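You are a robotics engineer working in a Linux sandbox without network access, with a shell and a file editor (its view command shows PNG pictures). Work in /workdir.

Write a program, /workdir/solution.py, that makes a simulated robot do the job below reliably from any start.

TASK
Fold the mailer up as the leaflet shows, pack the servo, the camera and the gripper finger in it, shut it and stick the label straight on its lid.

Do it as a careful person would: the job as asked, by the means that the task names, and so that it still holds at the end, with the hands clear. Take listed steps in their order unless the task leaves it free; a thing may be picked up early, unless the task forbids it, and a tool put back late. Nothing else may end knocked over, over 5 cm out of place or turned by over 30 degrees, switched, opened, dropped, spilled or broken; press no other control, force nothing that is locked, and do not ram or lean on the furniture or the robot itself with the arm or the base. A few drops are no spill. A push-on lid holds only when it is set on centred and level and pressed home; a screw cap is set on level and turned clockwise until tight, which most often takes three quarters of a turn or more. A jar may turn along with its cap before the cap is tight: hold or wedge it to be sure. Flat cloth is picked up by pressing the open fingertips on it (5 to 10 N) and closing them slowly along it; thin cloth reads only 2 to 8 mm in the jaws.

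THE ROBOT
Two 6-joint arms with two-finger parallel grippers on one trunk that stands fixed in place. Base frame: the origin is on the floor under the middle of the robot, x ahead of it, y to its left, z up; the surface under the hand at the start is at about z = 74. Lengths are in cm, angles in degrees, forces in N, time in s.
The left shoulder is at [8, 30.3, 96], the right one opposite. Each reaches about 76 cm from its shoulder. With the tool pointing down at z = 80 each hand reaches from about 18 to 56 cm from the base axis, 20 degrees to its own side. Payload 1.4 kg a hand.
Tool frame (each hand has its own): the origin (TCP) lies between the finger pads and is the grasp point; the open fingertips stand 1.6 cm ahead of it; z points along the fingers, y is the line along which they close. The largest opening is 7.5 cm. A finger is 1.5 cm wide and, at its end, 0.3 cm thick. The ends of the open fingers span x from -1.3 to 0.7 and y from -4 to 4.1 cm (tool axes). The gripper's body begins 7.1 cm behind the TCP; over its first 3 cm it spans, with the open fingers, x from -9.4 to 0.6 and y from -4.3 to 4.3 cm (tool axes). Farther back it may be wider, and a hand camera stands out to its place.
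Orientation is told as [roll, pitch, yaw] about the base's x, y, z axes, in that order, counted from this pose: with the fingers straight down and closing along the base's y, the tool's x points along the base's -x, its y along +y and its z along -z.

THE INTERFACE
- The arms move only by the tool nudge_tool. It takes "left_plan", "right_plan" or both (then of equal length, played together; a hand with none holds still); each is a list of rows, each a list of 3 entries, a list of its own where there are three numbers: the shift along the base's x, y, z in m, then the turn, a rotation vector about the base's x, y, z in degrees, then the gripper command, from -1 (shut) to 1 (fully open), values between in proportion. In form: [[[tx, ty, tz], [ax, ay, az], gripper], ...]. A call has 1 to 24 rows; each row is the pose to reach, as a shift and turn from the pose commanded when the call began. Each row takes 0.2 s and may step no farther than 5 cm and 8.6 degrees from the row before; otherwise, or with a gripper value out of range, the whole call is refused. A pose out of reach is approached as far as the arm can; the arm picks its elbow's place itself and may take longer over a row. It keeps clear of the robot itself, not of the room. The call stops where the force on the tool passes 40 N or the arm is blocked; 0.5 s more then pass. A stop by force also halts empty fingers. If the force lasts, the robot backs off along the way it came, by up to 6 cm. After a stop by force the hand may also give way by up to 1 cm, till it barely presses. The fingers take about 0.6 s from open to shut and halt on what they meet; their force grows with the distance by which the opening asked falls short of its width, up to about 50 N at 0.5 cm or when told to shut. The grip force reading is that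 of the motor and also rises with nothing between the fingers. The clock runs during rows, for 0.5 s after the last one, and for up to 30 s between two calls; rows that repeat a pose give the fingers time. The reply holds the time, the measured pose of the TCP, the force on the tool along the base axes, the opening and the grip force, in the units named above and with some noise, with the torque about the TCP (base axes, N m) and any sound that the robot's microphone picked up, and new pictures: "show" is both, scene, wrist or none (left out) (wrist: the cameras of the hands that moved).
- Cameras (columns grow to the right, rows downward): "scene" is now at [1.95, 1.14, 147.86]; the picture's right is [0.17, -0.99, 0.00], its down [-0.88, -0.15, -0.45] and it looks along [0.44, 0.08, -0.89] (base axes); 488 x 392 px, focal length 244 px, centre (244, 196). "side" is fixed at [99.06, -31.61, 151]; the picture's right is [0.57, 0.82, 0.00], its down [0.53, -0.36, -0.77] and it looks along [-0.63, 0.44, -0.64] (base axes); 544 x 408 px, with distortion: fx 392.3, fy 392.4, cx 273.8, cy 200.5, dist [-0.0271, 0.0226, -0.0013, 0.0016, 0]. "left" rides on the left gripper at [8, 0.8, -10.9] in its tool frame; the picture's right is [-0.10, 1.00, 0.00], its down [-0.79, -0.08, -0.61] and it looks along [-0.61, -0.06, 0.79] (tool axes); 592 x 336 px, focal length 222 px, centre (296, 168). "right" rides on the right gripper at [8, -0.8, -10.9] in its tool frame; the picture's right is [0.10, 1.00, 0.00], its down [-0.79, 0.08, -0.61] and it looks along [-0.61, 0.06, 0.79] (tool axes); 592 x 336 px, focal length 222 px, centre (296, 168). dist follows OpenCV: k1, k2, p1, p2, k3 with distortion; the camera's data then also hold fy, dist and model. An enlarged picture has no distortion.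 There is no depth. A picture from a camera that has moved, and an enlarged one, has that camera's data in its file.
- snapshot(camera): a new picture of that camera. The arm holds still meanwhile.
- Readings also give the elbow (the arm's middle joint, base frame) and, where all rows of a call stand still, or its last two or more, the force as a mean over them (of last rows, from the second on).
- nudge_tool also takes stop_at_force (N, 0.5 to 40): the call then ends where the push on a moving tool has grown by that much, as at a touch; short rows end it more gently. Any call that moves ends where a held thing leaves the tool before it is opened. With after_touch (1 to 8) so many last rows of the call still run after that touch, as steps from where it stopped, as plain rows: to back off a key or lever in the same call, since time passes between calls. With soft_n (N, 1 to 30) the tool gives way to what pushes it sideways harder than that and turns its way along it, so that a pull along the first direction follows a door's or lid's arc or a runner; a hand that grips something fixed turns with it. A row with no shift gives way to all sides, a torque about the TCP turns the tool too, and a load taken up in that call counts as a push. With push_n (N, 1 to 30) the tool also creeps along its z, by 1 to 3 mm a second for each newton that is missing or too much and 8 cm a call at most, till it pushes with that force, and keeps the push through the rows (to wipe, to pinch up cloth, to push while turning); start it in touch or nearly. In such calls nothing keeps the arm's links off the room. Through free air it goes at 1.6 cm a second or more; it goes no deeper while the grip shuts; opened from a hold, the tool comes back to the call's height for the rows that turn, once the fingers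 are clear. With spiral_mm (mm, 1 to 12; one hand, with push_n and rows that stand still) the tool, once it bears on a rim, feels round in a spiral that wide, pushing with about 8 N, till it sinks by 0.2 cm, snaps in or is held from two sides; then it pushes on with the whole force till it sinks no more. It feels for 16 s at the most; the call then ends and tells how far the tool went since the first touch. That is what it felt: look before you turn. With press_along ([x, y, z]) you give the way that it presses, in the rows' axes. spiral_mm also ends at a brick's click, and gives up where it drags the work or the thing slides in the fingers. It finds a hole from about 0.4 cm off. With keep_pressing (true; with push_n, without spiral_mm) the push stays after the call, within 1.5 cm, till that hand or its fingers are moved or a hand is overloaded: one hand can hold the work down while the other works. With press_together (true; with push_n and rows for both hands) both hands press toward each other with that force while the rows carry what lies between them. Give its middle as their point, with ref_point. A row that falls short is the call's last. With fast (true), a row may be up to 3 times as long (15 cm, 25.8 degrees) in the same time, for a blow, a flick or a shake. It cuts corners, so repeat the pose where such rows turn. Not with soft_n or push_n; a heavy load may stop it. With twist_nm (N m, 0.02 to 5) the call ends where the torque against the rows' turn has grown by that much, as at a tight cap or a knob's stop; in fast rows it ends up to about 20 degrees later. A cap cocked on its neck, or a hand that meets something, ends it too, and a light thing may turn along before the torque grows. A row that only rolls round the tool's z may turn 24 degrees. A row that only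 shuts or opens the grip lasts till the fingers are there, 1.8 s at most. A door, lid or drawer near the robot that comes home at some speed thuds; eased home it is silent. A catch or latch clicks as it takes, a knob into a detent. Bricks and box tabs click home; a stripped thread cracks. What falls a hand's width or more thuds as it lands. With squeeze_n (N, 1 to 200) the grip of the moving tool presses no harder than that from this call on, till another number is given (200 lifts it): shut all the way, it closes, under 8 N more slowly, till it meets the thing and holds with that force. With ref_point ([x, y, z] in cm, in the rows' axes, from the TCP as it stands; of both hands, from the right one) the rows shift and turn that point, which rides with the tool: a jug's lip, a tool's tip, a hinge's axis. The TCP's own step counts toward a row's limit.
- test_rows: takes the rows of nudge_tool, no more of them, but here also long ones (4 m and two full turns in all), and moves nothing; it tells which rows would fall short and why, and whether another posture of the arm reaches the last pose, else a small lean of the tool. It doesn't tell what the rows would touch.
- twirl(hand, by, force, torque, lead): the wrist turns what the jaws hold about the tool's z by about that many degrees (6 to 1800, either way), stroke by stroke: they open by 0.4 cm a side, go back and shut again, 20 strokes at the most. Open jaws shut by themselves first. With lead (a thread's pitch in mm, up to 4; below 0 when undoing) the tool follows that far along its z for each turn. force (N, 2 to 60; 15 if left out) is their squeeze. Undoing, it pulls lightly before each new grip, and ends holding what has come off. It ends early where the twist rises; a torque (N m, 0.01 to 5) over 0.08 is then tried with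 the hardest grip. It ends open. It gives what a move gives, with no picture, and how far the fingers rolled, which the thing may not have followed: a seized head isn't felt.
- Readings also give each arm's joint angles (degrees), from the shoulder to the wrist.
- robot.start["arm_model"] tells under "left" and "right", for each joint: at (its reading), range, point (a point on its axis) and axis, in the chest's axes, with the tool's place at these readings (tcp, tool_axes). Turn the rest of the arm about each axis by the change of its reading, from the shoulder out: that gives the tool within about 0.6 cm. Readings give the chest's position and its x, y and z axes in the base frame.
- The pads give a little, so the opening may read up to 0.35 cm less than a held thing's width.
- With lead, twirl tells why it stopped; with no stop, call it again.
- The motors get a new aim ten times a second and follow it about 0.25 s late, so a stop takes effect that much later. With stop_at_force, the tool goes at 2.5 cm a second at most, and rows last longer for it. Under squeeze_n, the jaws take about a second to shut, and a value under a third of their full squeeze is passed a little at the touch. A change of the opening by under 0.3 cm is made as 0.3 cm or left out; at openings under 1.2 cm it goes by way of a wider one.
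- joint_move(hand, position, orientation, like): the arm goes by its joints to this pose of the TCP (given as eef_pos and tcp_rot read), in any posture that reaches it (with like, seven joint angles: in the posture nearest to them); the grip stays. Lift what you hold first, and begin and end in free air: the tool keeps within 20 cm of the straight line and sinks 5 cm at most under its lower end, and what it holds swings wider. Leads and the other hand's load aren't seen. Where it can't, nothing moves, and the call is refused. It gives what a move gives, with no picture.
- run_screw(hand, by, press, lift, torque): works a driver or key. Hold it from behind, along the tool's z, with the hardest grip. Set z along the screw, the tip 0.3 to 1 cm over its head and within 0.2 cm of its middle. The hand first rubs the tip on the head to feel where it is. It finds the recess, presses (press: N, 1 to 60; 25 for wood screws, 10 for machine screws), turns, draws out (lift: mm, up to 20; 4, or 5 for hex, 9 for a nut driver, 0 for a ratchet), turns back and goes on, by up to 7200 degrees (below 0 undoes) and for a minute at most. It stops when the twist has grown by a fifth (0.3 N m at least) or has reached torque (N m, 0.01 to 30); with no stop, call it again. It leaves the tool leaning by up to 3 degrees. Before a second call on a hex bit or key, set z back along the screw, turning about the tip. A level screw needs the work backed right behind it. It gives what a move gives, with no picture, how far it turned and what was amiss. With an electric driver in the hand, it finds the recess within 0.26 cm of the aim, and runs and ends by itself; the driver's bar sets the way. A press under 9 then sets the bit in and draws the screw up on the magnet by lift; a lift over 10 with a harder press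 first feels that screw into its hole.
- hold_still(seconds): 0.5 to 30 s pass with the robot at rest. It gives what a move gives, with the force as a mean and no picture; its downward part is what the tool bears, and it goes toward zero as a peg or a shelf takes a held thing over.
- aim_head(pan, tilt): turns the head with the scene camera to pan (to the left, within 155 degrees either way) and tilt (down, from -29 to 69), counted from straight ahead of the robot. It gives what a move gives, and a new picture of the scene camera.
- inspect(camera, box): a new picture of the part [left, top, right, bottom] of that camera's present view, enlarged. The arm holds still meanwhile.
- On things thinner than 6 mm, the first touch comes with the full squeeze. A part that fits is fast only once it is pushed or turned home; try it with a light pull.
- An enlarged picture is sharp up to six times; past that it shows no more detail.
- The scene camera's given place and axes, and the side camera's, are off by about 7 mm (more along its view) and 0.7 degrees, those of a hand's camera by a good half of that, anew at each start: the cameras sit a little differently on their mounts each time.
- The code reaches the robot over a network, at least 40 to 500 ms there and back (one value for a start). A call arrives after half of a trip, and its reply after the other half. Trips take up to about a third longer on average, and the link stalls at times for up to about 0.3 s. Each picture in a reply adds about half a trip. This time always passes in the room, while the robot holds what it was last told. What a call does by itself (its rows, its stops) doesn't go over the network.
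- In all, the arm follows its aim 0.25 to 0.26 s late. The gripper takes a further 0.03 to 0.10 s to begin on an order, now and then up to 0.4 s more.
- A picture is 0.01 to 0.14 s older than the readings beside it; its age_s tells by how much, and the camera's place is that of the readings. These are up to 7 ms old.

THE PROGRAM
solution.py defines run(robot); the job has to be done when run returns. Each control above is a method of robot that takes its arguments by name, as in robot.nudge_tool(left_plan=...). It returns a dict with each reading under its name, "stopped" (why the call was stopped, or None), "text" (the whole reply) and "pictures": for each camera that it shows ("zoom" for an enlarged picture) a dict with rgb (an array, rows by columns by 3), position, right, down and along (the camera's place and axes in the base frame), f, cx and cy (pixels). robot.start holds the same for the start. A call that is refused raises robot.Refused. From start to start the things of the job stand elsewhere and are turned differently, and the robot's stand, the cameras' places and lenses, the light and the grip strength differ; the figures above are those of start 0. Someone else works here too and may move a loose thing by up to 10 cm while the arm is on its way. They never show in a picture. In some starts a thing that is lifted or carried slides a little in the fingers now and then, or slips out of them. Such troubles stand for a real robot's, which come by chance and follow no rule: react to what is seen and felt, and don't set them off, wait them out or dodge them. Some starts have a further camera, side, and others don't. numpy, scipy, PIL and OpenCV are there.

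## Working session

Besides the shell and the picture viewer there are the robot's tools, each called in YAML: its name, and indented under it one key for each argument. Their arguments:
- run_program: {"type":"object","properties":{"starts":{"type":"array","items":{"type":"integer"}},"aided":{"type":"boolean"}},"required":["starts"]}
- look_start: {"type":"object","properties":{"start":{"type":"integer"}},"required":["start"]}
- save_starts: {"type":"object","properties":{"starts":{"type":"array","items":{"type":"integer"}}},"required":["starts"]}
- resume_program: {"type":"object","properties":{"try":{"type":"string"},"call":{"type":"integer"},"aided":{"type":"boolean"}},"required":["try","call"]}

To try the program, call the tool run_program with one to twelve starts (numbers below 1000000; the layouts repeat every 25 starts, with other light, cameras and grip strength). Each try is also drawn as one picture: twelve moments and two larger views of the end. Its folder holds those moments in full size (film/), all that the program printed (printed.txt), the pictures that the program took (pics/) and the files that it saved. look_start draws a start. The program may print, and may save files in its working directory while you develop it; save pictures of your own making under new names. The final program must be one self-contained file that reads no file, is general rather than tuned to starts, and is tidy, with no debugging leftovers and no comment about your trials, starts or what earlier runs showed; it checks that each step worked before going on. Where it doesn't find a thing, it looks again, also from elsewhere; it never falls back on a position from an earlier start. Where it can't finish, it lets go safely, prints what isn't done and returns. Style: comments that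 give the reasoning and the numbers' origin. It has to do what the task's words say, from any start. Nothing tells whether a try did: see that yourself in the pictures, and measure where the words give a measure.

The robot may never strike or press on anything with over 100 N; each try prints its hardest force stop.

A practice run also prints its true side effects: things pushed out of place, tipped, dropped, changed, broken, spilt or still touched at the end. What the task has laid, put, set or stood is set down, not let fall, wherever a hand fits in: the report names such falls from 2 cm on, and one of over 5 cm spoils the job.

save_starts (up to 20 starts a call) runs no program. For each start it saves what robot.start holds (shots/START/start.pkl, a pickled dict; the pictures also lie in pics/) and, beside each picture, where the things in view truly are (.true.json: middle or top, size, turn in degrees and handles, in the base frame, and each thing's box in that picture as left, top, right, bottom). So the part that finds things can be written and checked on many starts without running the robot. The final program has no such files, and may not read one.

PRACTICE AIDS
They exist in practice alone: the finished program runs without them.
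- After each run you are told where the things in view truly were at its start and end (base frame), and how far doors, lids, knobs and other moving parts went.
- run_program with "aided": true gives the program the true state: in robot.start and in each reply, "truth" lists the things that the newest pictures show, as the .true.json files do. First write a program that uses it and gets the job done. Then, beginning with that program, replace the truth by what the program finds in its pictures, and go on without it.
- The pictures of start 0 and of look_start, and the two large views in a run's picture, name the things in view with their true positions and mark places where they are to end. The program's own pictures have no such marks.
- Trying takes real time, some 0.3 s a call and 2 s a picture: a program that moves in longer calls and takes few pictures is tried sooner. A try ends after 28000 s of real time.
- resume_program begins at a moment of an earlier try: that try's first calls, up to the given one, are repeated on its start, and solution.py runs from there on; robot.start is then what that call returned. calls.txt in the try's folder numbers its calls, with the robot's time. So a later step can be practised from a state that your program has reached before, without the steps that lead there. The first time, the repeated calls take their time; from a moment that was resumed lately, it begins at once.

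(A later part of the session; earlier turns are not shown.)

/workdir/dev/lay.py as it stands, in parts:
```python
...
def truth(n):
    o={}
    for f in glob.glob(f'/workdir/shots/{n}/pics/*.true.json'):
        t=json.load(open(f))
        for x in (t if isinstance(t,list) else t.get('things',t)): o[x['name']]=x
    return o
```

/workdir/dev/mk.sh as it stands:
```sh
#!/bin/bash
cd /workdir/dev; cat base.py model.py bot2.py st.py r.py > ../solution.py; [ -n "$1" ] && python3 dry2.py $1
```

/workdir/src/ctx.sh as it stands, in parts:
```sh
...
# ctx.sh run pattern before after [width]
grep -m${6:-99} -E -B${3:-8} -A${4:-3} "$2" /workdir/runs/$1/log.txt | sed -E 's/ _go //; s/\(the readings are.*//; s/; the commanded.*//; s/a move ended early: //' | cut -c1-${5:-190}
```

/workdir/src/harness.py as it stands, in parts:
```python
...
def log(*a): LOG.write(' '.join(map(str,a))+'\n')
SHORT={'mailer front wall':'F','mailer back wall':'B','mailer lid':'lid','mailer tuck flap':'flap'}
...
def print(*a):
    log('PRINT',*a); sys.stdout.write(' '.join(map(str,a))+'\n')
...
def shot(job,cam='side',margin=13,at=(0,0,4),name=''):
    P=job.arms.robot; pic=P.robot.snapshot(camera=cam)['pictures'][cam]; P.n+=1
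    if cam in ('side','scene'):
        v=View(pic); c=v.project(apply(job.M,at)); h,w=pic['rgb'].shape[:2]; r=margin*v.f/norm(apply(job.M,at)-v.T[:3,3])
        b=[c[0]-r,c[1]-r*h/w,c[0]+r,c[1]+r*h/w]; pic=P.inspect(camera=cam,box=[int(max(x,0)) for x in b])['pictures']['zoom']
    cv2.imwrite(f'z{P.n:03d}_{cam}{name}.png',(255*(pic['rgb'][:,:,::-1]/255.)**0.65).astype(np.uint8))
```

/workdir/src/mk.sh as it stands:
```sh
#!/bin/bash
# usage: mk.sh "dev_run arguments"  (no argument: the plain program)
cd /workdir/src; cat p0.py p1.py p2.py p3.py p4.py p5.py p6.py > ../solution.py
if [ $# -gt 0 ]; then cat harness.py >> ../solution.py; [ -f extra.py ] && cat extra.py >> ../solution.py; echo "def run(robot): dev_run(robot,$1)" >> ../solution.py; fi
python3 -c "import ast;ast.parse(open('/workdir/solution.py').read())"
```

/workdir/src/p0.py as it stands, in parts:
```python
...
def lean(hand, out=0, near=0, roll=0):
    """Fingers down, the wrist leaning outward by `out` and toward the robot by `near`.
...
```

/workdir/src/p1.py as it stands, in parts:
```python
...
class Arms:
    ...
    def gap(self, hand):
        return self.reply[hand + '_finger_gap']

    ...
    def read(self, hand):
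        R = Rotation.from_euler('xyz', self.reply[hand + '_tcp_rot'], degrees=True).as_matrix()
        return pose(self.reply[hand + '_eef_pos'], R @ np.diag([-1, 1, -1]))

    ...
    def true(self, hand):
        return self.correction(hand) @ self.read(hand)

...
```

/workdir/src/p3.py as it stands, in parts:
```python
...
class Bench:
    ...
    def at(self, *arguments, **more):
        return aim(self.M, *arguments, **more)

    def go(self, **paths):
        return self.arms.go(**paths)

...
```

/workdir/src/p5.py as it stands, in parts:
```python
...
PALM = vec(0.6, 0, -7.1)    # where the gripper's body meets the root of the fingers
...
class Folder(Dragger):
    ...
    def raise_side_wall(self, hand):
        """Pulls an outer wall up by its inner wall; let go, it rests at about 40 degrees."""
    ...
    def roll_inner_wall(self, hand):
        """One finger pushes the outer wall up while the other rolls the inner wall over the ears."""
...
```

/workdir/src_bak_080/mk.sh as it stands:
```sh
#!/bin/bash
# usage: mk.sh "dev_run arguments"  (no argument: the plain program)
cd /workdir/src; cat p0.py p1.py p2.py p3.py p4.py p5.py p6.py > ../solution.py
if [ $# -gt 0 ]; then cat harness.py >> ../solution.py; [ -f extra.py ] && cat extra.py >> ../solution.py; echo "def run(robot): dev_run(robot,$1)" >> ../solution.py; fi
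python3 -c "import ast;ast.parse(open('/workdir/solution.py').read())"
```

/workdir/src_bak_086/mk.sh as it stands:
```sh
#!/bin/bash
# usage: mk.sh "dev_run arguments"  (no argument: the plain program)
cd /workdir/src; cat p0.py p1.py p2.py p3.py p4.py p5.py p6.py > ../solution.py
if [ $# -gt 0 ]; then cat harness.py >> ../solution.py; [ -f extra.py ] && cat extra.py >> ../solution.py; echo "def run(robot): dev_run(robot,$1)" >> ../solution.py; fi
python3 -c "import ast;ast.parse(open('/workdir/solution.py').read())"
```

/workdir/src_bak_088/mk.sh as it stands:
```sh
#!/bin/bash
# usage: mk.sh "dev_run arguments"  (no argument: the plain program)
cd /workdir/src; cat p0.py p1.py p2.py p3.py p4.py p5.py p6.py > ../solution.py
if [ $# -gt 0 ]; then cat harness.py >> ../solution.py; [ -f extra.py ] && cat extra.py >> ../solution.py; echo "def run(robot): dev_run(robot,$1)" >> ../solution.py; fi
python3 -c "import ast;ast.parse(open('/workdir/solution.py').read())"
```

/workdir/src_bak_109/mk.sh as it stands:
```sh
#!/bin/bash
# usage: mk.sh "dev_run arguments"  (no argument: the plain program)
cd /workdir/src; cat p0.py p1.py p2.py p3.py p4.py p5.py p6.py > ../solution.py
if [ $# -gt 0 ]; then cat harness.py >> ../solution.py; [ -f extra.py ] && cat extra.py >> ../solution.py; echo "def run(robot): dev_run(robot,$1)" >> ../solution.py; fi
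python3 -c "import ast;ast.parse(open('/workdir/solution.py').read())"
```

```bash
cd /workdir; cat > /tmp/seat.py <<'E'
import re,sys,glob,numpy as np
for d in sorted(sum((glob.glob('/workdir/runs/'+a+'_*') for a in sys.argv[1:]),[])):
    L=open(d+'/log.txt').read().split('\n'); st={}; on=None; out=[]
    for l in L:
        for k,a in re.findall(r' ([RL][oti]|B|F|[RL][fb]e)=(-?\d+)',l): st[k]=int(a)
        m=re.findall(r'MAI\(([^)]*)\)',l)
        if m: st['M']=m[0]
        if l.startswith('--- seat'): on=l.split()[-1][0]; S=on.upper(); seq=[]; continue
        if on:
            m=re.search(on+r'\[([^]]*)\] e\[([^]]*)\] F\[([^]]*)\] g([0-9.]+)',l)
            if not m or l.startswith('==='): 
                print(d[-3:],on,len(seq),'M',st['M'],'B',st.get('B'),'|',' '.join(seq[:26])); on=None; continue
            e=m.group(2).split(',')
            seq.append(f"{st.get(S+'t')}/{st.get(S+'i')}:{float(m.group(4)):.1f}"+('!' if 'click' in l else '')+(f"[{m.group(2)}|{m.group(3)}]" if 'click' in l and not any('!' in s for s in seq) else ''))
E
python3 /tmp/seat.py 109 | cut -c1-330
```

```text
175 r 14 M 37.8,10.1,0.1,-88 B 90 | 40/115:2.2 40/115:2.6 46/113:2.4 54/113:1.7 58/115:1.3 64/115:0.9 64/115:0.9 69/111:0.9 80/100:0.9![-0.1,0.1,0.1|3,-2,19] 80/100:0.9 89/92:1.0 89/92:1.0 89/92:1.3 89/92:2.5
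175 l 7 M 38.5,9.9,0.4,-90,t2 B 90 | 47/123:1.6 74/106:0.9 74/106:0.9 91/90:1.0![-0.2,-0.8,-0.5|-1,-4,28] 91/90:1.0 91/90:1.2 91/90:2.5
177 r 30 M 40.7,2.3,0.1,-88 B 90 | 41/119:2.2 41/113:2.7 44/113:2.6 49/113:2.0 54/113:1.7 59/120:1.0 59/120:0.9 59/120:0.9 64/115:0.9 64/115:0.9 64/115:0.9 69/111:0.9 69/111:0.9 69/111:1.0 69/111:1.0 69/111:0.9 69/111:1.0 69/111:0.9 69/111:0.9 69/111:1.0 69/111:0.9 69/111:0.9 69/111:0.9 69/111:0.9 69/111:0.9 69/111:0.9
177 r 23 M 41.4,2.5,0.1,-85 B 90 | 45/119:2.1 45/110:2.9 48/110:2.6 54/110:1.9 58/114:1.5 62/117:0.9 62/117:0.9 62/117:1.0 68/112:1.0 68/112:1.0 68/112:1.0 68/112:1.0 68/112:0.9 68/112:0.9 72/108:0.9 72/108:0.9 76/104:1.0 84/97:0.9![-0.1,0.3,0.1|1,3,14] 84/97:0.9 84/97:1.0 91/90:0.9 91/90:1.3 91/90:2.5
177 l 7 M 41.0,2.2,0.1,-89 B 90 | 43/126:1.6 90/90:0.9![-0.1,-0.2,0|-1,-2,16] 90/90:0.9 90/90:0.9 90/90:1.0 90/90:1.3 90/90:2.5
180 r 19 M 39.4,7.8,0.2,-91 B 90 | 32/117:2.7 35/112:3.0 38/112:2.9 42/112:2.6 46/112:2.4 51/115:1.8 55/118:1.3 61/118:0.9 61/118:0.9 64/118:0.9 70/110:0.9 70/110:0.9 70/110:0.9 82/99:0.9![-0.1,0.1,0|1,1,13] 82/99:0.9 82/99:1.0 89/91:0.9 89/91:1.2 89/91:2.5
180 l 10 M 39.9,7.8,0.1,-91 B 90 | 59/112:1.6 69/110:1.0 69/110:1.0 74/107:0.9 80/100:0.9![-0.2,-0.2,0.2|-2,-3,21] 80/100:0.9 80/100:0.9 91/89:1.0 91/89:1.2 91/89:2.5
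183 r 17 M 39.2,-3.5,0.1,-87 B 90 | 38/118:2.2 38/112:2.7 42/112:2.7 47/112:2.2 51/112:1.9 58/121:1.0 58/121:0.9 63/117:1.0 68/112:1.0 68/112:1.0 68/112:1.0 80/100:1.0 80/100:1.0 80/100:1.0![0.4,0.4,-0.1|2,3,23] 90/90:1.0 90/90:1.3 90/90:2.5
183 l 10 M 39.0,-3.4,0.1,-89 B 90 | 74/99:1.8 70/104:1.3 70/111:0.9 70/111:0.9 80/100:0.9![-0.1,-0.4,0.2|-2,-6,18] 80/100:0.9 80/100:0.9 80/100:0.9 90/91:1.3 90/91:2.5
186 r 20 M 38.7,-3.9,0.2,-91 B 90 | 34/118:2.4 37/113:2.7 41/113:2.8 44/113:2.4 47/113:2.2 52/122:1.3 56/122:1.0 59/120:1.0 63/117:1.0 63/117:1.0 63/117:1.0 69/111:1.0 69/111:0.9 69/111:1.0 79/101:1.0 79/101:1.0 79/101:1.0![0.4,0.3,-0.1|2,3,23] 91/90:1.0 91/90:1.3 91/90:2.5
186 l 25 M 38.4,-3.7,0.1,-94 B 90 | 47/122:1.7 60/119:0.8 60/119:0.8 60/119:0.8 60/119:0.8 60/119:0.8 60/119:0.8 64/116:0.8 64/116:0.8 64/116:0.8 67/113:0.8 67/113:0.8 67/113:0.9 71/109:0.9 71/109:0.9 71/109:0.9 78/103:0.9 78/103:0.9 78/103:0.9 81/99:0.9![-0.1,-0.3,0.1|-2,-2,18] 81/99:0.9 81/99:0.9 84/97:0.9 90/90:1.3 90/90:2.5
190 r 17 M 39.4,-1.1,0.1,-89 B 88 | 44/119:2.0 44/112:2.6 44/112:2.5 53/112:1.9 58/112:1.4 63/116:1.0 63/116:0.9 66/114:1.0 73/107:1.0 73/107:1.0 77/103:1.0 86/94:1.0![-0.2,0.5,0.2|1,-1,15] 86/94:1.0 86/94:1.0 90/90:1.0 90/90:1.3 90/90:2.5
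190 l 7 M 39.7,-1.0,0.1,-91 B 88 | 42/126:1.7 88/92:0.9![-0.2,-0.3,0.2|-2,-4,19] 88/92:0.9 88/92:1.0 91/89:0.9 91/89:1.2 91/89:2.4
191 r 17 M 40.2,-0.7,0.1,-89 B 90 | 37/118:2.5 40/113:2.7 40/113:2.7 48/113:2.1 53/113:1.8 58/121:1.0 58/121:0.9 63/117:1.0 68/112:0.9 68/112:0.9 71/109:1.0 80/100:1.0![-0.2,0.5,0.2|1,2,12] 80/100:1.0 80/100:1.0 90/90:1.0 90/90:1.2 90/90:2.4
191 l 10 M 40.3,-0.8,0.1,-91 B 90 | 42/127:1.7 66/114:0.9 66/114:0.9 66/114:0.9 83/98:0.9![0,-0.4,-0.1|0,0,16] 83/98:0.9 83/98:0.9 91/89:0.9 91/89:1.2 91/89:2.5
192 r 30 M 38.9,-3.8,0.1,-92 B 90 | 36/118:2.3 39/113:2.6 42/113:2.7 45/113:2.3 50/113:2.0 54/122:1.1 57/122:1.0 60/120:0.9 63/116:0.9 63/116:0.9 63/116:0.9 68/112:1.0 68/112:0.9 68/112:0.9 68/112:0.9 68/112:0.9 68/112:0.9 68/112:0.9 68/112:0.9 68/112:0.9 68/112:0.9 68/112:0.9 68/112:0.9 68/112:0.9 68/112:0.9 68/112:1.0
192 r 30 M 39.7,-3.4,0.1,-88 B 90 | 44/118:2.1 44/111:2.9 44/111:2.8 50/111:2.2 54/111:1.9 58/120:1.0 58/120:0.9 62/120:1.0 67/113:1.0 67/113:1.0 67/113:1.0 67/113:1.0 67/113:0.9 67/113:1.0 70/110:1.0 70/110:1.0 70/110:1.0 70/110:1.0 70/110:0.9 70/110:1.0 70/110:1.0 70/110:0.9 70/110:1.0 70/110:1.0 70/110:0.9 70/110:1.0
192 r 30 M 40.1,-3.2,0.2,-87 B 90 | 45/116:2.2 45/110:2.8 49/110:2.5 55/110:1.8 58/114:1.5 63/117:1.0 63/117:1.0 63/117:1.0 68/112:1.0 68/112:1.0 68/112:1.0 68/112:1.0 68/112:1.0 68/112:1.0 68/112:1.0 68/112:1.0 68/112:1.0 68/112:1.0 68/112:1.0 68/112:1.0 68/112:1.0 68/112:1.0 68/112:1.0 68/112:1.0 68/112:1.0 68/112:1.0
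192 r 17 M 41.8,-2.6,0.3,-79,t1 B 92 | 47/117:2.0 47/111:2.5 50/111:2.2 56/114:1.6 63/114:1.1 67/114:1.0 67/114:0.9 67/114:0.9 71/109:0.9 71/109:0.9 71/109:1.0 81/99:1.0![-0.1,0.3,0.1|0,2,15] 81/99:0.9 81/99:1.0 86/94:1.0 92/89:1.3 92/89:2.5
192 l 7 M 41.0,-2.9,0.2,-84 B 92 | 36/130:1.8 90/90:0.9![-0.2,-0.8,0.1|-1,-5,21] 90/90:0.9 90/90:0.9 90/90:0.9 90/90:1.2 90/90:2.5
193 r 17 M 39.3,-2.0,0.1,-89 B 89 | 42/116:2.2 45/113:2.4 49/113:2.2 58/113:1.5 66/113:1.2 72/108:0.9 72/108:0.9 72/108:0.9 77/104:0.9 77/104:0.9 77/104:0.9 81/99:0.9![0,0.3,0.3|1,1,18] 81/99:0.9 81/99:0.9 84/96:0.9 90/90:1.2 90/90:2.5
193 l 10 M 39.3,-2.1,0.1,-91 B 89 | 39/129:1.8 72/108:0.9 72/108:0.9 72/108:0.9 82/98:0.9![-0.1,-0.7,0.2|-2,-5,21] 82/98:0.9 82/98:0.9 90/91:0.9 90/91:1.2 90/91:2.5
194 r 20 M 39.5,5.3,0.1,-90 B 90 | 38/118:2.3 38/113:2.8 42/113:2.7 47/113:2.2 51/113:1.9 56/122:1.0 59/122:0.9 59/119:0.9 64/115:0.9 64/115:0.9 64/115:0.9 71/109:0.9 71/109:0.9 71/109:1.0 81/99:1.0![-0.5,0.3,0.1|-1,2,12] 81/99:0.9 81/99:1.0 90/91:1.0 90/91:1.2 90/91:2.4
194 l 7 M 39.8,4.8,0.1,-92 B 90 | 41/127:1.7 84/96:0.9![0,-0.4,0.1|-1,-9,22] 84/96:0.9 84/96:0.9 91/90:0.9 91/90:1.2 91/90:2.5
197 r 29 M 38.7,9.6,0.1,-88 B 90 | 37/118:2.5 37/112:2.9 41/112:2.8 45/112:2.4 50/112:2.1 55/117:1.4 63/112:1.3 66/112:0.9 66/112:0.9 66/112:0.9 66/112:0.9 66/112:0.9 66/112:0.9 66/112:0.9 66/112:0.9 66/112:0.9 69/112:0.9 69/112:0.9 69/112:0.9 69/112:0.9 69/112:0.9 69/112:0.9 69/112:0.9 69/112:0.9 69/112:0.9 69/112:0.9
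197 r 17 M 39.2,9.8,0.1,-86 B 90 | 43/117:2.3 43/111:2.9 47/111:2.6 54/111:2.0 60/113:1.4 65/113:0.9 65/113:0.9 65/113:1.0 70/110:1.0 70/110:0.9 70/110:1.0 76/104:1.0 76/104:0.9 80/100:1.0![0.2,-0.2,-0.2|1,-1,26] 90/90:1.0 90/90:1.3 90/90:2.5
197 l 7 M 39.5,9.8,0.1,-88 B 90 | 63/108:1.7 72/108:0.9 72/108:0.9 80/100:1.0![-0.4,-0.6,-0.2|0,-5,29] 92/89:1.0 92/89:1.3 92/89:2.5
198 r 30 M 38.9,8.5,0.1,-87 B 91 | 42/116:2.1 42/113:2.5 47/113:2.3 55/113:1.6 61/116:1.1 67/113:0.9 67/113:0.9 67/113:1.0 70/110:1.0 70/110:0.9 70/110:1.0 70/110:1.0 70/110:0.9 70/110:1.0 70/110:1.0 70/110:0.9 70/110:1.0 70/110:1.0 70/110:0.9 70/110:1.0 70/110:1.0 70/110:0.9 70/110:1.0 70/110:1.0 70/110:0.9 70/110:1.0
198 r 21 M 39.4,8.7,0.1,-85 B 91 | 47/116:2.0 47/110:2.6 52/110:2.2 62/114:1.2 62/117:0.9 67/113:0.9 70/110:0.9 70/110:0.9 70/110:1.0 70/110:1.0 70/110:0.9 70/110:1.0 73/107:1.0 73/107:0.9 80/101:1.0 90/90:1.0![0,0.2,0.1|1,1,15] 90/90:0.9 90/90:1.0 90/90:1.0 90/90:1.3 90/90:2.5
198 l 7 M 39.8,8.3,0.1,-87 B 91 | 49/121:1.7 91/89:0.9![0,-0.4,0.1|-1,-6,17] 91/89:0.9 91/89:0.9 91/89:0.9 91/89:1.3 91/89:2.5
```

```bash
cd /workdir; sed -i "s|seq.append(f\"{st.get(S+'t')}/{st.get(S+'i')}:|seq.append(f\"{st.get('F')},{st.get(S+'o')},{st.get(S+'t')}/{st.get(S+'i')}:|" /tmp/seat.py; python3 /tmp/seat.py 109 | grep " r " | cut -c1-300; python3 - <<'E'
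import json
for t in json.load(open('/workdir/shots/0/pics/000_scene.true.json')) if False else []: print(t)
E
ls shots/0 shots/0/pics | head -20; cat shots/0/pics/*scene.true.json | head -c 3000
```

```text
175 r 14 M 37.8,10.1,0.1,-88 B 90 | 76,90,40/115:2.2 76,90,40/115:2.6 76,90,46/113:2.4 76,90,54/113:1.7 76,90,58/115:1.3 76,90,64/115:0.9 76,90,64/115:0.9 76,90,69/111:0.9 76,90,80/100:0.9![-0.1,0.1,0.1|3,-2,19] 76,90,80/100:0.9 76,90,89/92:1.0 76,90,89/92:1.0 76,90,89/92:1.3 76,90,89/92:2.5
177 r 30 M 40.7,2.3,0.1,-88 B 90 | 75,90,41/119:2.2 75,90,41/113:2.7 75,90,44/113:2.6 75,90,49/113:2.0 75,90,54/113:1.7 75,90,59/120:1.0 75,90,59/120:0.9 75,90,59/120:0.9 75,90,64/115:0.9 75,90,64/115:0.9 75,90,64/115:0.9 75,90,69/111:0.9 75,90,69/111:0.9 75,90,69/111:1.0 75,90,69/111:1.0 75,90,69/1
177 r 23 M 41.4,2.5,0.1,-85 B 90 | 75,89,45/119:2.1 75,89,45/110:2.9 75,89,48/110:2.6 75,89,54/110:1.9 75,89,58/114:1.5 75,89,62/117:0.9 75,89,62/117:0.9 75,89,62/117:1.0 75,89,68/112:1.0 75,89,68/112:1.0 75,89,68/112:1.0 75,89,68/112:1.0 75,89,68/112:0.9 75,89,68/112:0.9 75,89,72/108:0.9 75,89,72/1
180 r 19 M 39.4,7.8,0.2,-91 B 90 | 74,90,32/117:2.7 74,90,35/112:3.0 74,90,38/112:2.9 74,90,42/112:2.6 74,90,46/112:2.4 74,90,51/115:1.8 74,90,55/118:1.3 74,90,61/118:0.9 74,90,61/118:0.9 74,90,64/118:0.9 74,90,70/110:0.9 74,90,70/110:0.9 74,90,70/110:0.9 74,90,82/99:0.9![-0.1,0.1,0|1,1,13] 74,90,82
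183 r 17 M 39.2,-3.5,0.1,-87 B 90 | 75,90,38/118:2.2 75,90,38/112:2.7 75,90,42/112:2.7 75,90,47/112:2.2 75,90,51/112:1.9 75,90,58/121:1.0 75,90,58/121:0.9 75,90,63/117:1.0 75,90,68/112:1.0 75,90,68/112:1.0 75,90,68/112:1.0 75,90,80/100:1.0 75,90,80/100:1.0 75,90,80/100:1.0![0.4,0.4,-0.1|2,3,23] 75,9
186 r 20 M 38.7,-3.9,0.2,-91 B 90 | 75,90,34/118:2.4 75,90,37/113:2.7 75,90,41/113:2.8 75,90,44/113:2.4 75,90,47/113:2.2 75,90,52/122:1.3 75,90,56/122:1.0 75,90,59/120:1.0 75,90,63/117:1.0 75,90,63/117:1.0 75,90,63/117:1.0 75,90,69/111:1.0 75,90,69/111:0.9 75,90,69/111:1.0 75,90,79/101:1.0 75,90,79/
190 r 17 M 39.4,-1.1,0.1,-89 B 88 | 75,90,44/119:2.0 75,90,44/112:2.6 75,90,44/112:2.5 75,90,53/112:1.9 75,90,58/112:1.4 75,90,63/116:1.0 75,90,63/116:0.9 75,90,66/114:1.0 75,90,73/107:1.0 75,90,73/107:1.0 75,90,77/103:1.0 75,90,86/94:1.0![-0.2,0.5,0.2|1,-1,15] 75,90,86/94:1.0 75,90,86/94:1.0 75,90,
191 r 17 M 40.2,-0.7,0.1,-89 B 90 | 75,90,37/118:2.5 75,90,40/113:2.7 75,90,40/113:2.7 75,90,48/113:2.1 75,90,53/113:1.8 75,90,58/121:1.0 75,90,58/121:0.9 75,90,63/117:1.0 75,90,68/112:0.9 75,90,68/112:0.9 75,90,71/109:1.0 75,90,80/100:1.0![-0.2,0.5,0.2|1,2,12] 75,90,80/100:1.0 75,90,80/100:1.0 75,9
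192 r 30 M 38.9,-3.8,0.1,-92 B 90 | 75,90,36/118:2.3 75,90,39/113:2.6 75,90,42/113:2.7 75,90,45/113:2.3 75,90,50/113:2.0 75,90,54/122:1.1 75,90,57/122:1.0 75,90,60/120:0.9 75,90,63/116:0.9 75,90,63/116:0.9 75,90,63/116:0.9 75,90,68/112:1.0 75,90,68/112:0.9 75,90,68/112:0.9 75,90,68/112:0.9 75,90,68/
192 r 30 M 39.7,-3.4,0.1,-88 B 90 | 75,89,44/118:2.1 75,89,44/111:2.9 75,89,44/111:2.8 75,89,50/111:2.2 75,89,54/111:1.9 75,89,58/120:1.0 75,89,58/120:0.9 75,89,62/120:1.0 75,89,67/113:1.0 75,89,67/113:1.0 75,89,67/113:1.0 75,89,67/113:1.0 75,89,67/113:0.9 75,89,67/113:1.0 75,89,70/110:1.0 75,89,70/
192 r 30 M 40.1,-3.2,0.2,-87 B 90 | 75,88,45/116:2.2 75,88,45/110:2.8 75,88,49/110:2.5 75,88,55/110:1.8 75,88,58/114:1.5 75,88,63/117:1.0 75,88,63/117:1.0 75,88,63/117:1.0 75,88,68/112:1.0 75,88,68/112:1.0 75,88,68/112:1.0 75,88,68/112:1.0 75,88,68/112:1.0 75,88,68/112:1.0 75,88,68/112:1.0 75,88,68/
192 r 17 M 41.8,-2.6,0.3,-79,t1 B 92 | 75,90,47/117:2.0 75,90,47/111:2.5 75,90,50/111:2.2 75,90,56/114:1.6 75,90,63/114:1.1 75,90,67/114:1.0 75,90,67/114:0.9 75,90,67/114:0.9 75,90,71/109:0.9 75,90,71/109:0.9 75,90,71/109:1.0 75,90,81/99:1.0![-0.1,0.3,0.1|0,2,15] 75,90,81/99:0.9 75,90,81/99:1.0 75,9
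193 r 17 M 39.3,-2.0,0.1,-89 B 89 | 76,89,42/116:2.2 76,89,45/113:2.4 76,89,49/113:2.2 76,89,58/113:1.5 76,89,66/113:1.2 76,89,72/108:0.9 76,89,72/108:0.9 76,89,72/108:0.9 76,89,77/104:0.9 76,89,77/104:0.9 76,89,77/104:0.9 76,89,81/99:0.9![0,0.3,0.3|1,1,18] 76,89,81/99:0.9 76,89,81/99:0.9 76,89,84/9
194 r 20 M 39.5,5.3,0.1,-90 B 90 | 75,90,38/118:2.3 75,90,38/113:2.8 75,90,42/113:2.7 75,90,47/113:2.2 75,90,51/113:1.9 75,90,56/122:1.0 75,90,59/122:0.9 75,90,59/119:0.9 75,90,64/115:0.9 75,90,64/115:0.9 75,90,64/115:0.9 75,90,71/109:0.9 75,90,71/109:0.9 75,90,71/109:1.0 75,90,81/99:1.0![-0.5,0.3,0
197 r 29 M 38.7,9.6,0.1,-88 B 90 | 75,90,37/118:2.5 75,90,37/112:2.9 75,90,41/112:2.8 75,90,45/112:2.4 75,90,50/112:2.1 75,90,55/117:1.4 75,90,63/112:1.3 75,90,66/112:0.9 75,90,66/112:0.9 75,90,66/112:0.9 75,90,66/112:0.9 75,90,66/112:0.9 75,90,66/112:0.9 75,90,66/112:0.9 75,90,66/112:0.9 75,90,66/1
197 r 17 M 39.2,9.8,0.1,-86 B 90 | 75,89,43/117:2.3 75,89,43/111:2.9 75,89,47/111:2.6 75,89,54/111:2.0 75,89,60/113:1.4 75,89,65/113:0.9 75,89,65/113:0.9 75,89,65/113:1.0 75,89,70/110:1.0 75,89,70/110:0.9 75,89,70/110:1.0 75,89,76/104:1.0 75,89,76/104:0.9 75,89,80/100:1.0![0.2,-0.2,-0.2|1,-1,26] 75,
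198 r 30 M 38.9,8.5,0.1,-87 B 91 | 75,90,42/116:2.1 75,90,42/113:2.5 75,90,47/113:2.3 75,90,55/113:1.6 75,90,61/116:1.1 75,90,67/113:0.9 75,90,67/113:0.9 75,90,67/113:1.0 75,90,70/110:1.0 75,90,70/110:0.9 75,90,70/110:1.0 75,90,70/110:1.0 75,90,70/110:0.9 75,90,70/110:1.0 75,90,70/110:1.0 75,90,70/1
198 r 21 M 39.4,8.7,0.1,-85 B 91 | 75,90,47/116:2.0 75,90,47/110:2.6 75,90,52/110:2.2 75,90,62/114:1.2 75,90,62/117:0.9 75,90,67/113:0.9 75,90,70/110:0.9 75,90,70/110:0.9 75,90,70/110:1.0 75,90,70/110:1.0 75,90,70/110:0.9 75,90,70/110:1.0 75,90,73/107:1.0 75,90,73/107:0.9 75,90,80/101:1.0 75,90,90/9
shots/0:
pics
start.pkl

shots/0/pics:
000_left.json
000_left.png
000_left.true.json
000_right.json
000_right.png
000_right.true.json
000_scene.json
000_scene.png
000_scene.true.json
000_side.json
000_side.png
000_side.true.json
{"time_s": 0.0, "things": [{"name": "mailer", "centre": [29.7, 6.8, 74.1], "size": [19.6, 12.3, 0.3], "yaw": -85.0, "tilt": 0, "foot_top_z": [74.0, 74.3], "box": [210, 204, 274, 246]}, {"name": "servo", "centre": [48.8, 37.9, 74.9], "size": [5.4, 4.2, 1.8], "yaw": -69.0, "tilt": 0, "foot_top_z": [74.0, 75.8], "box": [161, 155, 177, 167]}, {"name": "mailer inside", "top": [30.1, 6.8, 74.3], "size": [15.2, 9.6], "yaw": -85.0}, {"name": "camera", "centre": [38.9, 36.8, 74.9], "size": [6.8, 3.4, 1.8], "yaw": -149.0, "tilt": 0, "foot_top_z": [74.0, 75.8], "box": [156, 174, 170, 194]}, {"name": "gripper finger", "centre": [41.4, 46.7, 74.9], "size": [8.0, 2.9, 1.8], "yaw": -156.0, "tilt": 0, "foot_top_z": [74.0, 75.8], "box": [134, 162, 144, 185]}, {"name": "label", "centre": [41.7, -27.7, 81.5], "size": [6.0, 8.0, 0.0], "yaw": -99.0, "tilt": 0, "foot_top_z": [81.5, 81.6], "box": [349, 193, 370, 212]}, {"name": "mailer front wall", "centre": [20.2, 5.9, 74.1], "moves":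 "turns", "axis": [-0.09, 1.0, 0.0], "pivot": [23.5, 6.2, 74.1], "now": 0.0, "shut_open": [90.0, 0.0], "box": [209, 240, 272, 263]}, {"name": "mailer left inner wall", "centre": [27.8, 27.4, 74.1], "handles": [[27.6, 29.9, 74.1]], "moves": "turns", "axis": [1.0, 0.09, 0.0], "pivot": [28.1, 24.0, 74.1], "now": 0.0, "shut_open": [90.0, 0.0], "box": [166, 202, 193, 237]}, {"name": "mailer right outer wall", "centre": [30.8, -6.4, 74.1], "moves": "turns", "axis": [-1.0, -0.09, 0.0], "pivot": [30.5, -3.0, 74.1], "now": 0.0, "shut_open": [90.0, 0.0], "box": [273, 209, 295, 248]}, {"name": "mailer right front ear", "centre": [21.4, -6.3, 74.1], "handles": [[22.0, -8.4, 74.1]], "moves": "turns", "axis": [-1.0, -0.09, 0.0], "pivot": [20.9, -3.5, 74.1], "now": 0.0, "shut_open": [90.0, 0.0], "box": [271, 246, 290, 266]}, {"name": "mailer left wall top", "centre": [28.1, 23.7, 74.1], "moves": "turns", "axis": [1.0, 0.09, 0.0], "pivot": [28.2, 23.3, 74.1], "now": 0.0, "shut_open": [90.0, 0.0], "box": [186, 203, 195, 237]}, {"name": "mailer back wall", "centre": [39.2, 7.6, 74.1], "moves": "turns", "axis": [0.09, -1.0, 0.0], "pivot": [35.8, 7.3, 74.1], "now": -0.0, "shut_open": [90.0, 0.0], "box": [216, 187, 274, 209]}, {"name": "mailer right wall top", "centre": [31.2, -10.1, 74.1], "moves": "turns", "axis": [-1.0, -0.09, 0.0], "pivot": [31.2, -9.8, 74.1], "now": 0.0, "shut_open": [90.0, 0.0], "box": [295, 212, 297, 247]}, {"name": "mailer right back ear", "centre": [40.1, -4.6, 74.1], "handles": [[39.9, -6.8, 74.1]], "moves": "turns", "axis": [-1.0, -0.09, 0.0], "pivot": [40.1, -1.8, 74.1], "now": 0.0, "shut_open": [90.0, 0.0], "box": [276, 196, 291, 210]}, {"name": "mailer left outer wall", "centre": [28.5, 20.0, 74.1], "moves": "turns", "axis": [1.0, 0.09, 0.0], "pivot": [28.8, 16.6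, 74.1], "now": 0.0, "shut_open": [90.0, 0.0], "box": [188, 202, 216, 240]}, {"name": "mailer left back ear", "centre": [38.0, 19.8, 74.1], "handles": [[37.4, 22.0, 74.1]], "moves": "turns", "axis": [1.0, 0.09, 0.0], "pi
```

```bash
cd /workdir; grep "=== 9" runs/109_start192/log.txt runs/109_start197/log.txt runs/109_start198/log.txt runs/109_start177/log.txt; cat > src/extra.py <<'E'
def angles(self,tag=''):
    P=self.arms.robot
    for cam in ('side','scene'):
        with suppress(Exception): P.snapshot(camera=cam)
    log('   ANG',tag,' '.join(f"{SHORT[k]}={t['now']:.1f}" for k,t in P.truth.items() if k in SHORT and SHORT[k] in ('F','B','Ro','Rt','Ri','Rfe','Rbe')))
def seat_test(self):
    hand='right'; s=1
    self.go(**self.hold, ramp=4); self.raise_side_wall(hand); self.roll_inner_wall(hand); angles(self,'rolled')
    def palm(z, gap, push, near=54, du=1, dv=0, out=0, v=-3.2):
        return self.at([s * 9.5, v, z], lean(hand, out, near), gap, [-s*du, dv, -push], PALM)
    def move(waypoints, squeeze, **how):
        with suppress(Stopped):
            self.go(**{hand: [palm(*w) for w in waypoints]}, **{'ramp':3,**how}, options=dict(squeeze_n=squeeze))
    self.arms.heard = ''
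    self.go(**{hand: palm(7.3, 1.7, 10, 52)}, step=0.5, hold=1); angles(self,'first')
    for i in range(4):
        move([(7.3, 0, 21, near) for near in (54, 49, 59, 54)], 13, swing=3)
        if self.arms.gap(hand) > 1.4: move([(7.2, 1.25, 22), (7.2, 1.25, 29)], 13, hold=3)
        else:
            move([(7.3, 0, 8)], 16, hold=2); move([(7.2, 0, 29)], 5, hold=3)
        angles(self,f'round {i}')
    shot(self,'side',9,(9,0,4)) if 'side' in self.arms.robot.start.get('pictures',{'side':1}) else 0
    def done(tag):
        angles(self,tag); return 'click' in self.arms.heard
    global MOST_LAG
    for tag,f in (
        ('inward 5',lambda: move([(7.2,0,25,54,5)],5,hold=3)),
        ('outward 3',lambda: move([(7.2,0,25,54,-3)],5,hold=3)),
        ('open 1.25',lambda: move([(7.2,1.25,29)],5,hold=3)),
        ('shut again',lambda: move([(7.3,0,10)],10,hold=3)),
        ('back 8',lambda: move([(7.2,0,25,54,1,8)],5,hold=3)),
        ('front 6',lambda: move([(7.2,0,25,54,1,-6)],5,hold=3)),
        ):
        f()
        if done(tag): return
    MOST_LAG=12
    move([(7.2,0,24),(7.2,0,34),(7.2,0,34),(7.2,0,34),(7.2,0,34),(7.2,0,20)],5,hold=1)
    done('pulse')
E
cd src; ./mk.sh "resume=[('109_start192',(9,1),'seat_test')],tries=1"
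```

```text
runs/109_start192/log.txt:=== 9,0 folding the right side call 213 t 402 21:58:15
runs/109_start192/log.txt:=== 9,1 folding the right side call 230 t 424 21:59:25
runs/109_start192/log.txt:=== 9,0 folding the right side call 386 t 737 22:15:31
runs/109_start192/log.txt:=== 9,1 folding the right side call 395 t 749 22:15:55
runs/109_start192/log.txt:=== 9,2 folding the right side call 452 t 843 22:20:52
runs/109_start197/log.txt:=== 9,0 folding the right side call 219 t 416 21:59:31
runs/109_start197/log.txt:=== 9,1 folding the right side call 236 t 440 22:00:37
runs/109_start197/log.txt:=== 9,2 folding the right side call 322 t 613 22:09:13
runs/109_start198/log.txt:=== 9,0 folding the right side call 153 t 341 21:55:20
runs/109_start198/log.txt:=== 9,1 folding the right side call 170 t 367 21:56:39
runs/109_start198/log.txt:=== 9,2 folding the right side call 261 t 571 22:07:54
runs/109_start177/log.txt:=== 9,0 folding the right side call 205 t 422 21:59:40
runs/109_start177/log.txt:=== 9,1 folding the right side call 222 t 447 22:00:55
runs/109_start177/log.txt:=== 9,2 folding the right side call 314 t 648 22:10:49
```

resume_program:
  try: "109_start192"
  call: 230
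  aided: true

```text
start 192: the program ran to its end; ended at 498 s after 64 calls; force stops 0; side effects: spares box left back ear is still touched; spares box right side is still touched; spares box right inner is still touched; spares box right roll is still touched; picture: runs/110_start192/film.png
truly, at the start (base frame, cm): mailer middle [52.0, -23.9, 74.1], turned 22.0 degrees; servo middle [28.2, 13.5, 74.9], turned -163.0 degrees; mailer inside top [51.8, -23.6, 74.3], turned 22.0 degrees; camera middle [45.5, 13.7, 74.9], turned 113.0 degrees; gripper finger middle [40.7, 31.3, 74.9], turned 42.0 degrees; label middle [43.3, -46.0, 81.5], turned -120.0 degrees; mailer left back ear middle [37.1, -19.7, 74.1], turned to 0.0 degrees (shut 90.0, open 0.0); mailer left wall top middle [36.2, -30.2, 74.1], turned to 0.0 degrees (shut 90.0, open 0.0); mailer left outer wall middle [39.7, -28.8, 74.1], turned to 0.0 degrees (shut 90.0, open 0.0); mailer left inner wall middle [32.8, -31.6, 74.1], turned to 0.0 degrees (shut 90.0, open 0.0); mailer left lid wing middle [34.5, -10.4, 74.1], turned to 0.0 degrees (shut 90.0, open 0.0); mailer tuck flap middle [41.6, 2.1, 74.1], turned to -0.0 degrees (shut 90.0, open 0.0); mailer back wall middle [48.4, -15.1, 74.1], turned to -0.0 degrees (shut 90.0, open 0.0); mailer lid middle [45.0, -6.3, 74.1], turned to -0.0 degrees (shut 90.0, open 0.0); mailer left front ear middle [44.1, -37.2, 74.1], turned to -0.0 degrees (shut 90.0, open 0.0); mailer front wall middle [55.5, -32.8, 74.1], turned to 0.0 degrees (shut 90.0, open 0.0)
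truly, at the end (base frame, cm): mailer middle [39.2, -3.8, 74.1], turned -90.0 degrees; servo middle [32.7, 34.0, 74.9], turned 180.0 degrees; mailer inside top [39.6, -3.8, 74.3], turned -90.0 degrees; camera middle [50.0, 24.1, 74.9], turned -179.0 degrees; gripper finger middle [40.7, 31.3, 74.9], turned 42.0 degrees; label middle [43.3, -46.0, 81.5], turned -120.0 degrees; mailer right back ear middle [42.5, -13.3, 77.4], turned to 89.6 degrees (shut 90.0, open 0.0); mailer left back ear middle [42.5, 5.7, 77.4], turned to 89.2 degrees (shut 90.0, open 0.0); mailer right inner wall middle [39.1, -12.8, 77.8], turned to 106.5 degrees (shut 90.0, open 0.0); mailer right outer wall middle [39.1, -13.6, 77.6], turned to 89.8 degrees (shut 90.0, open 0.0); mailer right wall top middle [39.1, -13.3, 81.1], turned to 69.7 degrees (shut 90.0, open 0.0); mailer left outer wall middle [39.2, 9.5, 74.2], turned to 0.5 degrees (shut 90.0, open 0.0); mailer left front ear middle [35.4, 5.7, 77.7], turned to 90.1 degrees (shut 90.0, open 0.0); mailer right front ear middle [35.3, -13.3, 77.7], turned to 89.9 degrees (shut 90.0, open 0.0); mailer left wall top middle [39.2, 13.2, 74.2], turned to 0.9 degrees (shut 90.0, open 0.0); mailer right lid wing middle [45.2, -15.0, 87.0], turned to -1.5 degrees (shut 90.0, open 0.0)
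truly, parts that move: mailer left back ear turns from 90 (shut) to 0 (open) degrees: 0 at the start, -0.1 to 172 on the way, 89.2 at the end; mailer left wall top turns from 90 (shut) to 0 (open) degrees: 0 at the start, -0.4 to 12.8 on the way, 0.9 at the end; mailer left outer wall turns from 90 (shut) to 0 (open) degrees: 0 at the start, 0 to 1.4 on the way, 0.5 at the end; mailer left inner wall turns from 90 (shut) to 0 (open) degrees: 0 at the start, -0.1 to 81.7 on the way, 38.3 at the end; mailer left lid wing turns from 90 (shut) to 0 (open) degrees: 0 at the start, 0 to 0.3 on the way, 0.3 at the end; mailer tuck flap turns from 90 (shut) to 0 (open) degrees: -0 at the start, -0 to 0.3 on the way, 0.3 at the end; mailer back wall turns from 90 (shut) to 0 (open) degrees: -0 at the start, -0.1 to 91.5 on the way, 91.5 at the end; mailer lid turns from 90 (shut) to 0 (open) degrees: -0 at the start, -0 to -0 on the way, 0 at the end
```

```bash
cd /workdir; sed -E 's/ _go //' runs/110_start192/log.txt | awk '/--- roll/,0' | cut -c1-150; ls runs/110_start192
```

```text
--- roll_inner_wall right
241   r[20.9,2.8,7.5] e[0.1,0,-0.1] F[0,0,0] g2.50  Ro=41 
242   r[12.9,3.5,8.5] e[-0.5,0.7,1.0] F[2,0,-2] g6.20  Ri=41 Rt=3 Ro=79 
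243   r[11.0,3.2,8.1] e[-0.6,0.4,0.5] F[1,-2,2] g6.50  Ri=53 Rt=6 Ro=84 
244   r[8.6,3.0,7.9] e[-0.6,0.2,0.6] F[1,-1,3] g6.11  Ri=65 Rt=9 
245   r[8.0,3.3,7.3] e[0.1,0.5,0.7] F[3,0,3] g6.11  Rw=-3 Ri=68 Ro=90 
246   r[7.9,3.5,6.3] e[0.3,0.7,0.7] F[4,1,2] g5.63  Ri=83 Rt=12 
247   r[7.9,3.6,5.5] e[0.2,0.8,0.8] F[4,1,3] g4.95  Ri=102 
248   r[8.2,3.7,4.6] e[0.1,0.9,0.8] F[4,-3,6] g3.99  Ri=119 
249   r[8.4,3.8,4.3] e[-0.2,1.0,1.2] F[5,-5,11] g3.29  Rt=23 
250   r[8.6,3.8,4.1] e[-0.5,1.0,1.3] F[6,-5,12] g2.77 a[3,2,0]  Rt=29 
   ANG rolled B=91.5 F=75.0 Ri=117.9 Rt=29.9 Ro=89.9 Rfe=89.5 Rbe=90.7
253   r[9.1,-2.9,8.5] e[-0.4,0.3,1.2] F[4,-9,21] g2.24 a[3,1,1]  MAI(39.1,-3.8,0.1,-90) Rt=39 
   ANG first B=91.5 F=75.0 Ri=116.6 Rt=38.9 Ro=89.8 Rfe=89.5 Rbe=90.7
256   r[9.0,-2.9,8.0] e[-0.5,0.3,0.7] F[1,-8,21] g2.47  Ri=113 Rt=42 
257   r[9.1,-3.1,7.3] e[-0.4,0.1,0.1] F[2,-2,22] g2.47  
   ANG round 0 B=91.5 F=75.0 Ri=113.0 Rt=44.2 Ro=89.5 Rfe=89.4 Rbe=90.6
260   r[9.1,-2.5,7.7] e[-0.4,0.7,0.4] F[0,0,13] g1.94  Rt=49 
261   r[9.4,-2.8,7.3] e[-0.1,0.4,0.1] F[2,0,25] g1.35  Ri=120 Rt=53 
   ANG round 1 B=91.5 F=75.0 Ri=120.0 Rt=53.2 Ro=90.2 Rfe=89.8 Rbe=89.7
264   r[9.4,-2.5,7.6] e[-0.1,0.7,0.3] F[0,2,10] g0.94  Rt=59 
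265   r[9.3,-2.3,7.9] e[-0.2,0.9,0.6] F[2,1,5] g0.91  
266   r[9.5,-2.8,7.2] e[0,0.4,0] F[1,1,23] g0.94  
   ANG round 2 B=91.5 F=75.0 Ri=118.2 Rt=61.5 Ro=90.3 Rfe=90.0 Rbe=89.9
269   r[9.4,-2.5,7.6] e[-0.1,0.7,0.3] F[0,4,10] g0.94  Ri=114 Rt=66 
270   r[9.3,-2.3,7.9] e[-0.2,0.9,0.6] F[2,3,5] g0.94  
271   r[9.5,-2.7,7.3] e[0,0.5,0.1] F[1,1,21] g0.96  
   ANG round 3 B=91.5 F=75.0 Ri=112.9 Rt=67.1 Ro=90.1 Rfe=89.7 Rbe=89.7
274   r[9.3,-2.5,7.5] e[-0.2,0.7,0.3] F[4,2,21] g0.96  
   ANG inward 5 B=91.5 F=75.0 Ri=112.4 Rt=67.5 Ro=90.1 Rfe=89.7 Rbe=89.7
277   r[9.7,-2.6,7.3] e[0.2,0.6,0.1] F[-1,2,21] g0.96  
   ANG outward 3 B=91.5 F=75.0 Ri=112.0 Rt=67.9 Ro=90.0 Rfe=89.6 Rbe=89.6
280   r[9.4,-2.7,7.2] e[-0.1,0.5,0] F[0,1,24] g1.36  Ri=103 Rt=71 
   ANG open 1.25 B=91.5 F=75.0 Ri=102.9 Rt=71.4 Ro=89.6 Rfe=89.7 Rbe=89.6
283   r[9.3,-2.3,7.8] e[-0.2,0.9,0.5] F[1,2,5] g1.23  Ri=106 
   ANG shut again B=91.5 F=75.0 Ri=105.7 Rt=70.0 Ro=89.7 Rfe=89.8 Rbe=89.6
286   r[9.5,-2.3,7.5] e[0,0.9,0.3] F[2,-4,21] g1.22  
   ANG back 8 B=91.5 F=75.0 Ri=106.1 Rt=69.9 Ro=89.7 Rfe=89.8 Rbe=89.6
289   r[9.4,-2.8,7.2] e[-0.1,0.4,0] F[1,6,22] g1.21  
   ANG front 6 B=91.5 F=75.0 Ri=106.2 Rt=69.9 Ro=89.7 Rfe=89.8 Rbe=89.6
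292   r[9.4,-2.6,7.5] e[-0.1,0.6,0.3] F[2,2,18] g1.21  
   ANG pulse B=91.5 F=75.0 Ri=106.5 Rt=69.7 Ro=89.8 Rfe=89.9 Rbe=89.6
=== end 22:57:20
calls.txt
film
film.png
log.txt
pics
printed.txt
solution.py
```

```bash
cd /workdir; for s in 192 197 177 198; do echo "## $s"; awk '/=== 4,1/,/=== 5,0/' runs/109_start$s/log.txt | sed -E 's/ _go //' | cut -c1-170 | tail -n +4;  awk '/=== 5,0/,/=== 9,1/' runs/109_start$s/log.txt | grep -oE " F=[0-9]+" | tr -d '\n'; echo; done; cat runs/110_start192/printed.txt | head; grep -rl "front wall turns" runs/*/printed.txt 2>/dev/null | head -3
```

```text
## 192
145   l[-3.2,2.3,0.2] e[-0.7,-0.7,-0.1] F[-4,1,20] g00 r[2.2,-9.7,3.6] e[-0.2,0.7,-0.2] F[0,-3,-4] g00  F=59 
146   l[-3.2,2.2,0.1] e[-0.7,-0.8,-0.2] F[-2,3,20] g00 r[3.9,-1.7,3.9] e[-0.6,0,0.4] F[0,-7,9] g00  Lfe=-15 F=142 Rfe=-15 
147   l[-3.1,2.5,0.2] e[-0.6,-0.5,-0.1] F[-3,1,20] g00 r[2.6,-8.9,4.9] e[0.2,0,-0.1] F[0,-1,-1] g00  Lfe=-2 F=75 Rfe=-2 
148   l[-2.5,2.9,10.1] e[0,-0.1,0.1] F[-1,-1,-1] g00 r[9.4,-10.3,12.0] e[0.4,-0.3,0] F[0,0,0] g00  
149 LOOK [ 39.7  -4.4 -89.2] err [-0.1  0.1 -0.2] n 260  {'F': 67}
=== 5,0 folding the right front ear call 149 t 280 21:52:02
 F=79 F=75 F=78 F=75
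## 197
151   l[-3.5,2.4,0.2] e[-0.4,-0.6,-0.1] F[-2,1,19] g00 r[2.3,-10.1,3.8] e[-0.1,0.3,0] F[2,-6,-1] g00  MAI(42.5,6.6,0.1,-86) F=50 
152   l[-3.5,2.5,0.2] e[-0.4,-0.5,-0.1] F[-2,3,20] g00 r[4.0,-1.8,3.8] e[-0.5,-0.1,0.3] F[0,-5,7] g00  Lfe=-11 F=140 Rfe=-11 
153   l[-3.4,2.6,0.2] e[-0.3,-0.4,-0.1] F[-1,0,19] g00 r[2.4,-9.0,5.0] e[0,0,0] F[1,0,1] g00  Lfe=-1 F=74 Rfe=-1 
154   l[-3.1,2.9,9.9] e[0,-0.1,-0.1] F[0,0,-1] g00 r[9.0,-9.9,11.9] e[0,0.1,-0.1] F[-1,1,-1] g00  
155 LOOK [ 42.5   6.5 -85.9] err [-0.  -0.1  0.1] n 288  {'F': 65}
=== 5,0 folding the right front ear call 155 t 289 21:53:37
 F=79 F=75 F=79 F=75
## 177
137   l[-4.5,2.4,-0.2] e[-0.3,-0.6,-0.5] F[0,2,17] g00 r[2.4,-9.8,3.9] e[0,0.6,0.1] F[2,-3,-3] g00  F=55 
138   l[-4.4,2.4,-0.2] e[-0.2,-0.6,-0.5] F[0,3,17] g00 r[4.0,-2.0,3.8] e[-0.5,-0.3,0.3] F[-1,-6,7] g00  Lfe=-8 F=139 Rfe=-8 
139   l[-4.5,2.7,-0.2] e[-0.3,-0.3,-0.4] F[1,1,16] g00 r[2.4,-8.9,5.0] e[0,0,0] F[-1,0,0] g00  Lfe=-1 F=74 Rfe=-1 
140   l[-4.4,3.1,9.7] e[-0.2,0.1,-0.3] F[0,-1,0] g00 r[9.1,-10,11.9] e[0.1,0,-0.1] F[0,1,0] g00  
141 LOOK [ 46.8   2.4 -86.6] err [-0.6  0.1  0.4] n 211  {'F': 63}
=== 5,0 folding the right front ear call 141 t 286 21:53:18
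 F=79 F=75 F=79 F=75
## 198
85   l[-3.0,2.4,0.1] e[-0.2,-0.6,-0.2] F[-1,1,17] g00 r[2.2,-9.7,4.0] e[-0.2,0.7,0.2] F[4,-4,-2] g00  F=56 
86   l[-3.0,2.4,0.1] e[-0.2,-0.6,-0.2] F[-1,3,18] g00 r[4.1,-1.8,3.9] e[-0.4,-0.1,0.4] F[1,-5,8] g00  Lfe=-10 F=140 Rfe=-10 
87   l[-3.0,2.5,0.1] e[-0.3,-0.5,-0.2] F[1,0,18] g00 r[2.6,-8.9,5.1] e[0.2,0.1,0] F[3,-1,-1] g00  Lfe=-1 F=75 Rfe=-1 
88   l[-2.9,2.8,9.9] e[-0.1,-0.2,-0.1] F[0,0,-2] g00 r[9.1,-9.9,11.8] e[0.1,0.1,-0.2] F[-2,2,0] g00  
89 LOOK [ 41.1   7.9 -88.4] err [ 0.2 -0.3  0.6] n 255  {'F': 66}
=== 5,0 folding the right front ear call 89 t 203 21:48:44
 F=79 F=75 F=78 F=75
```

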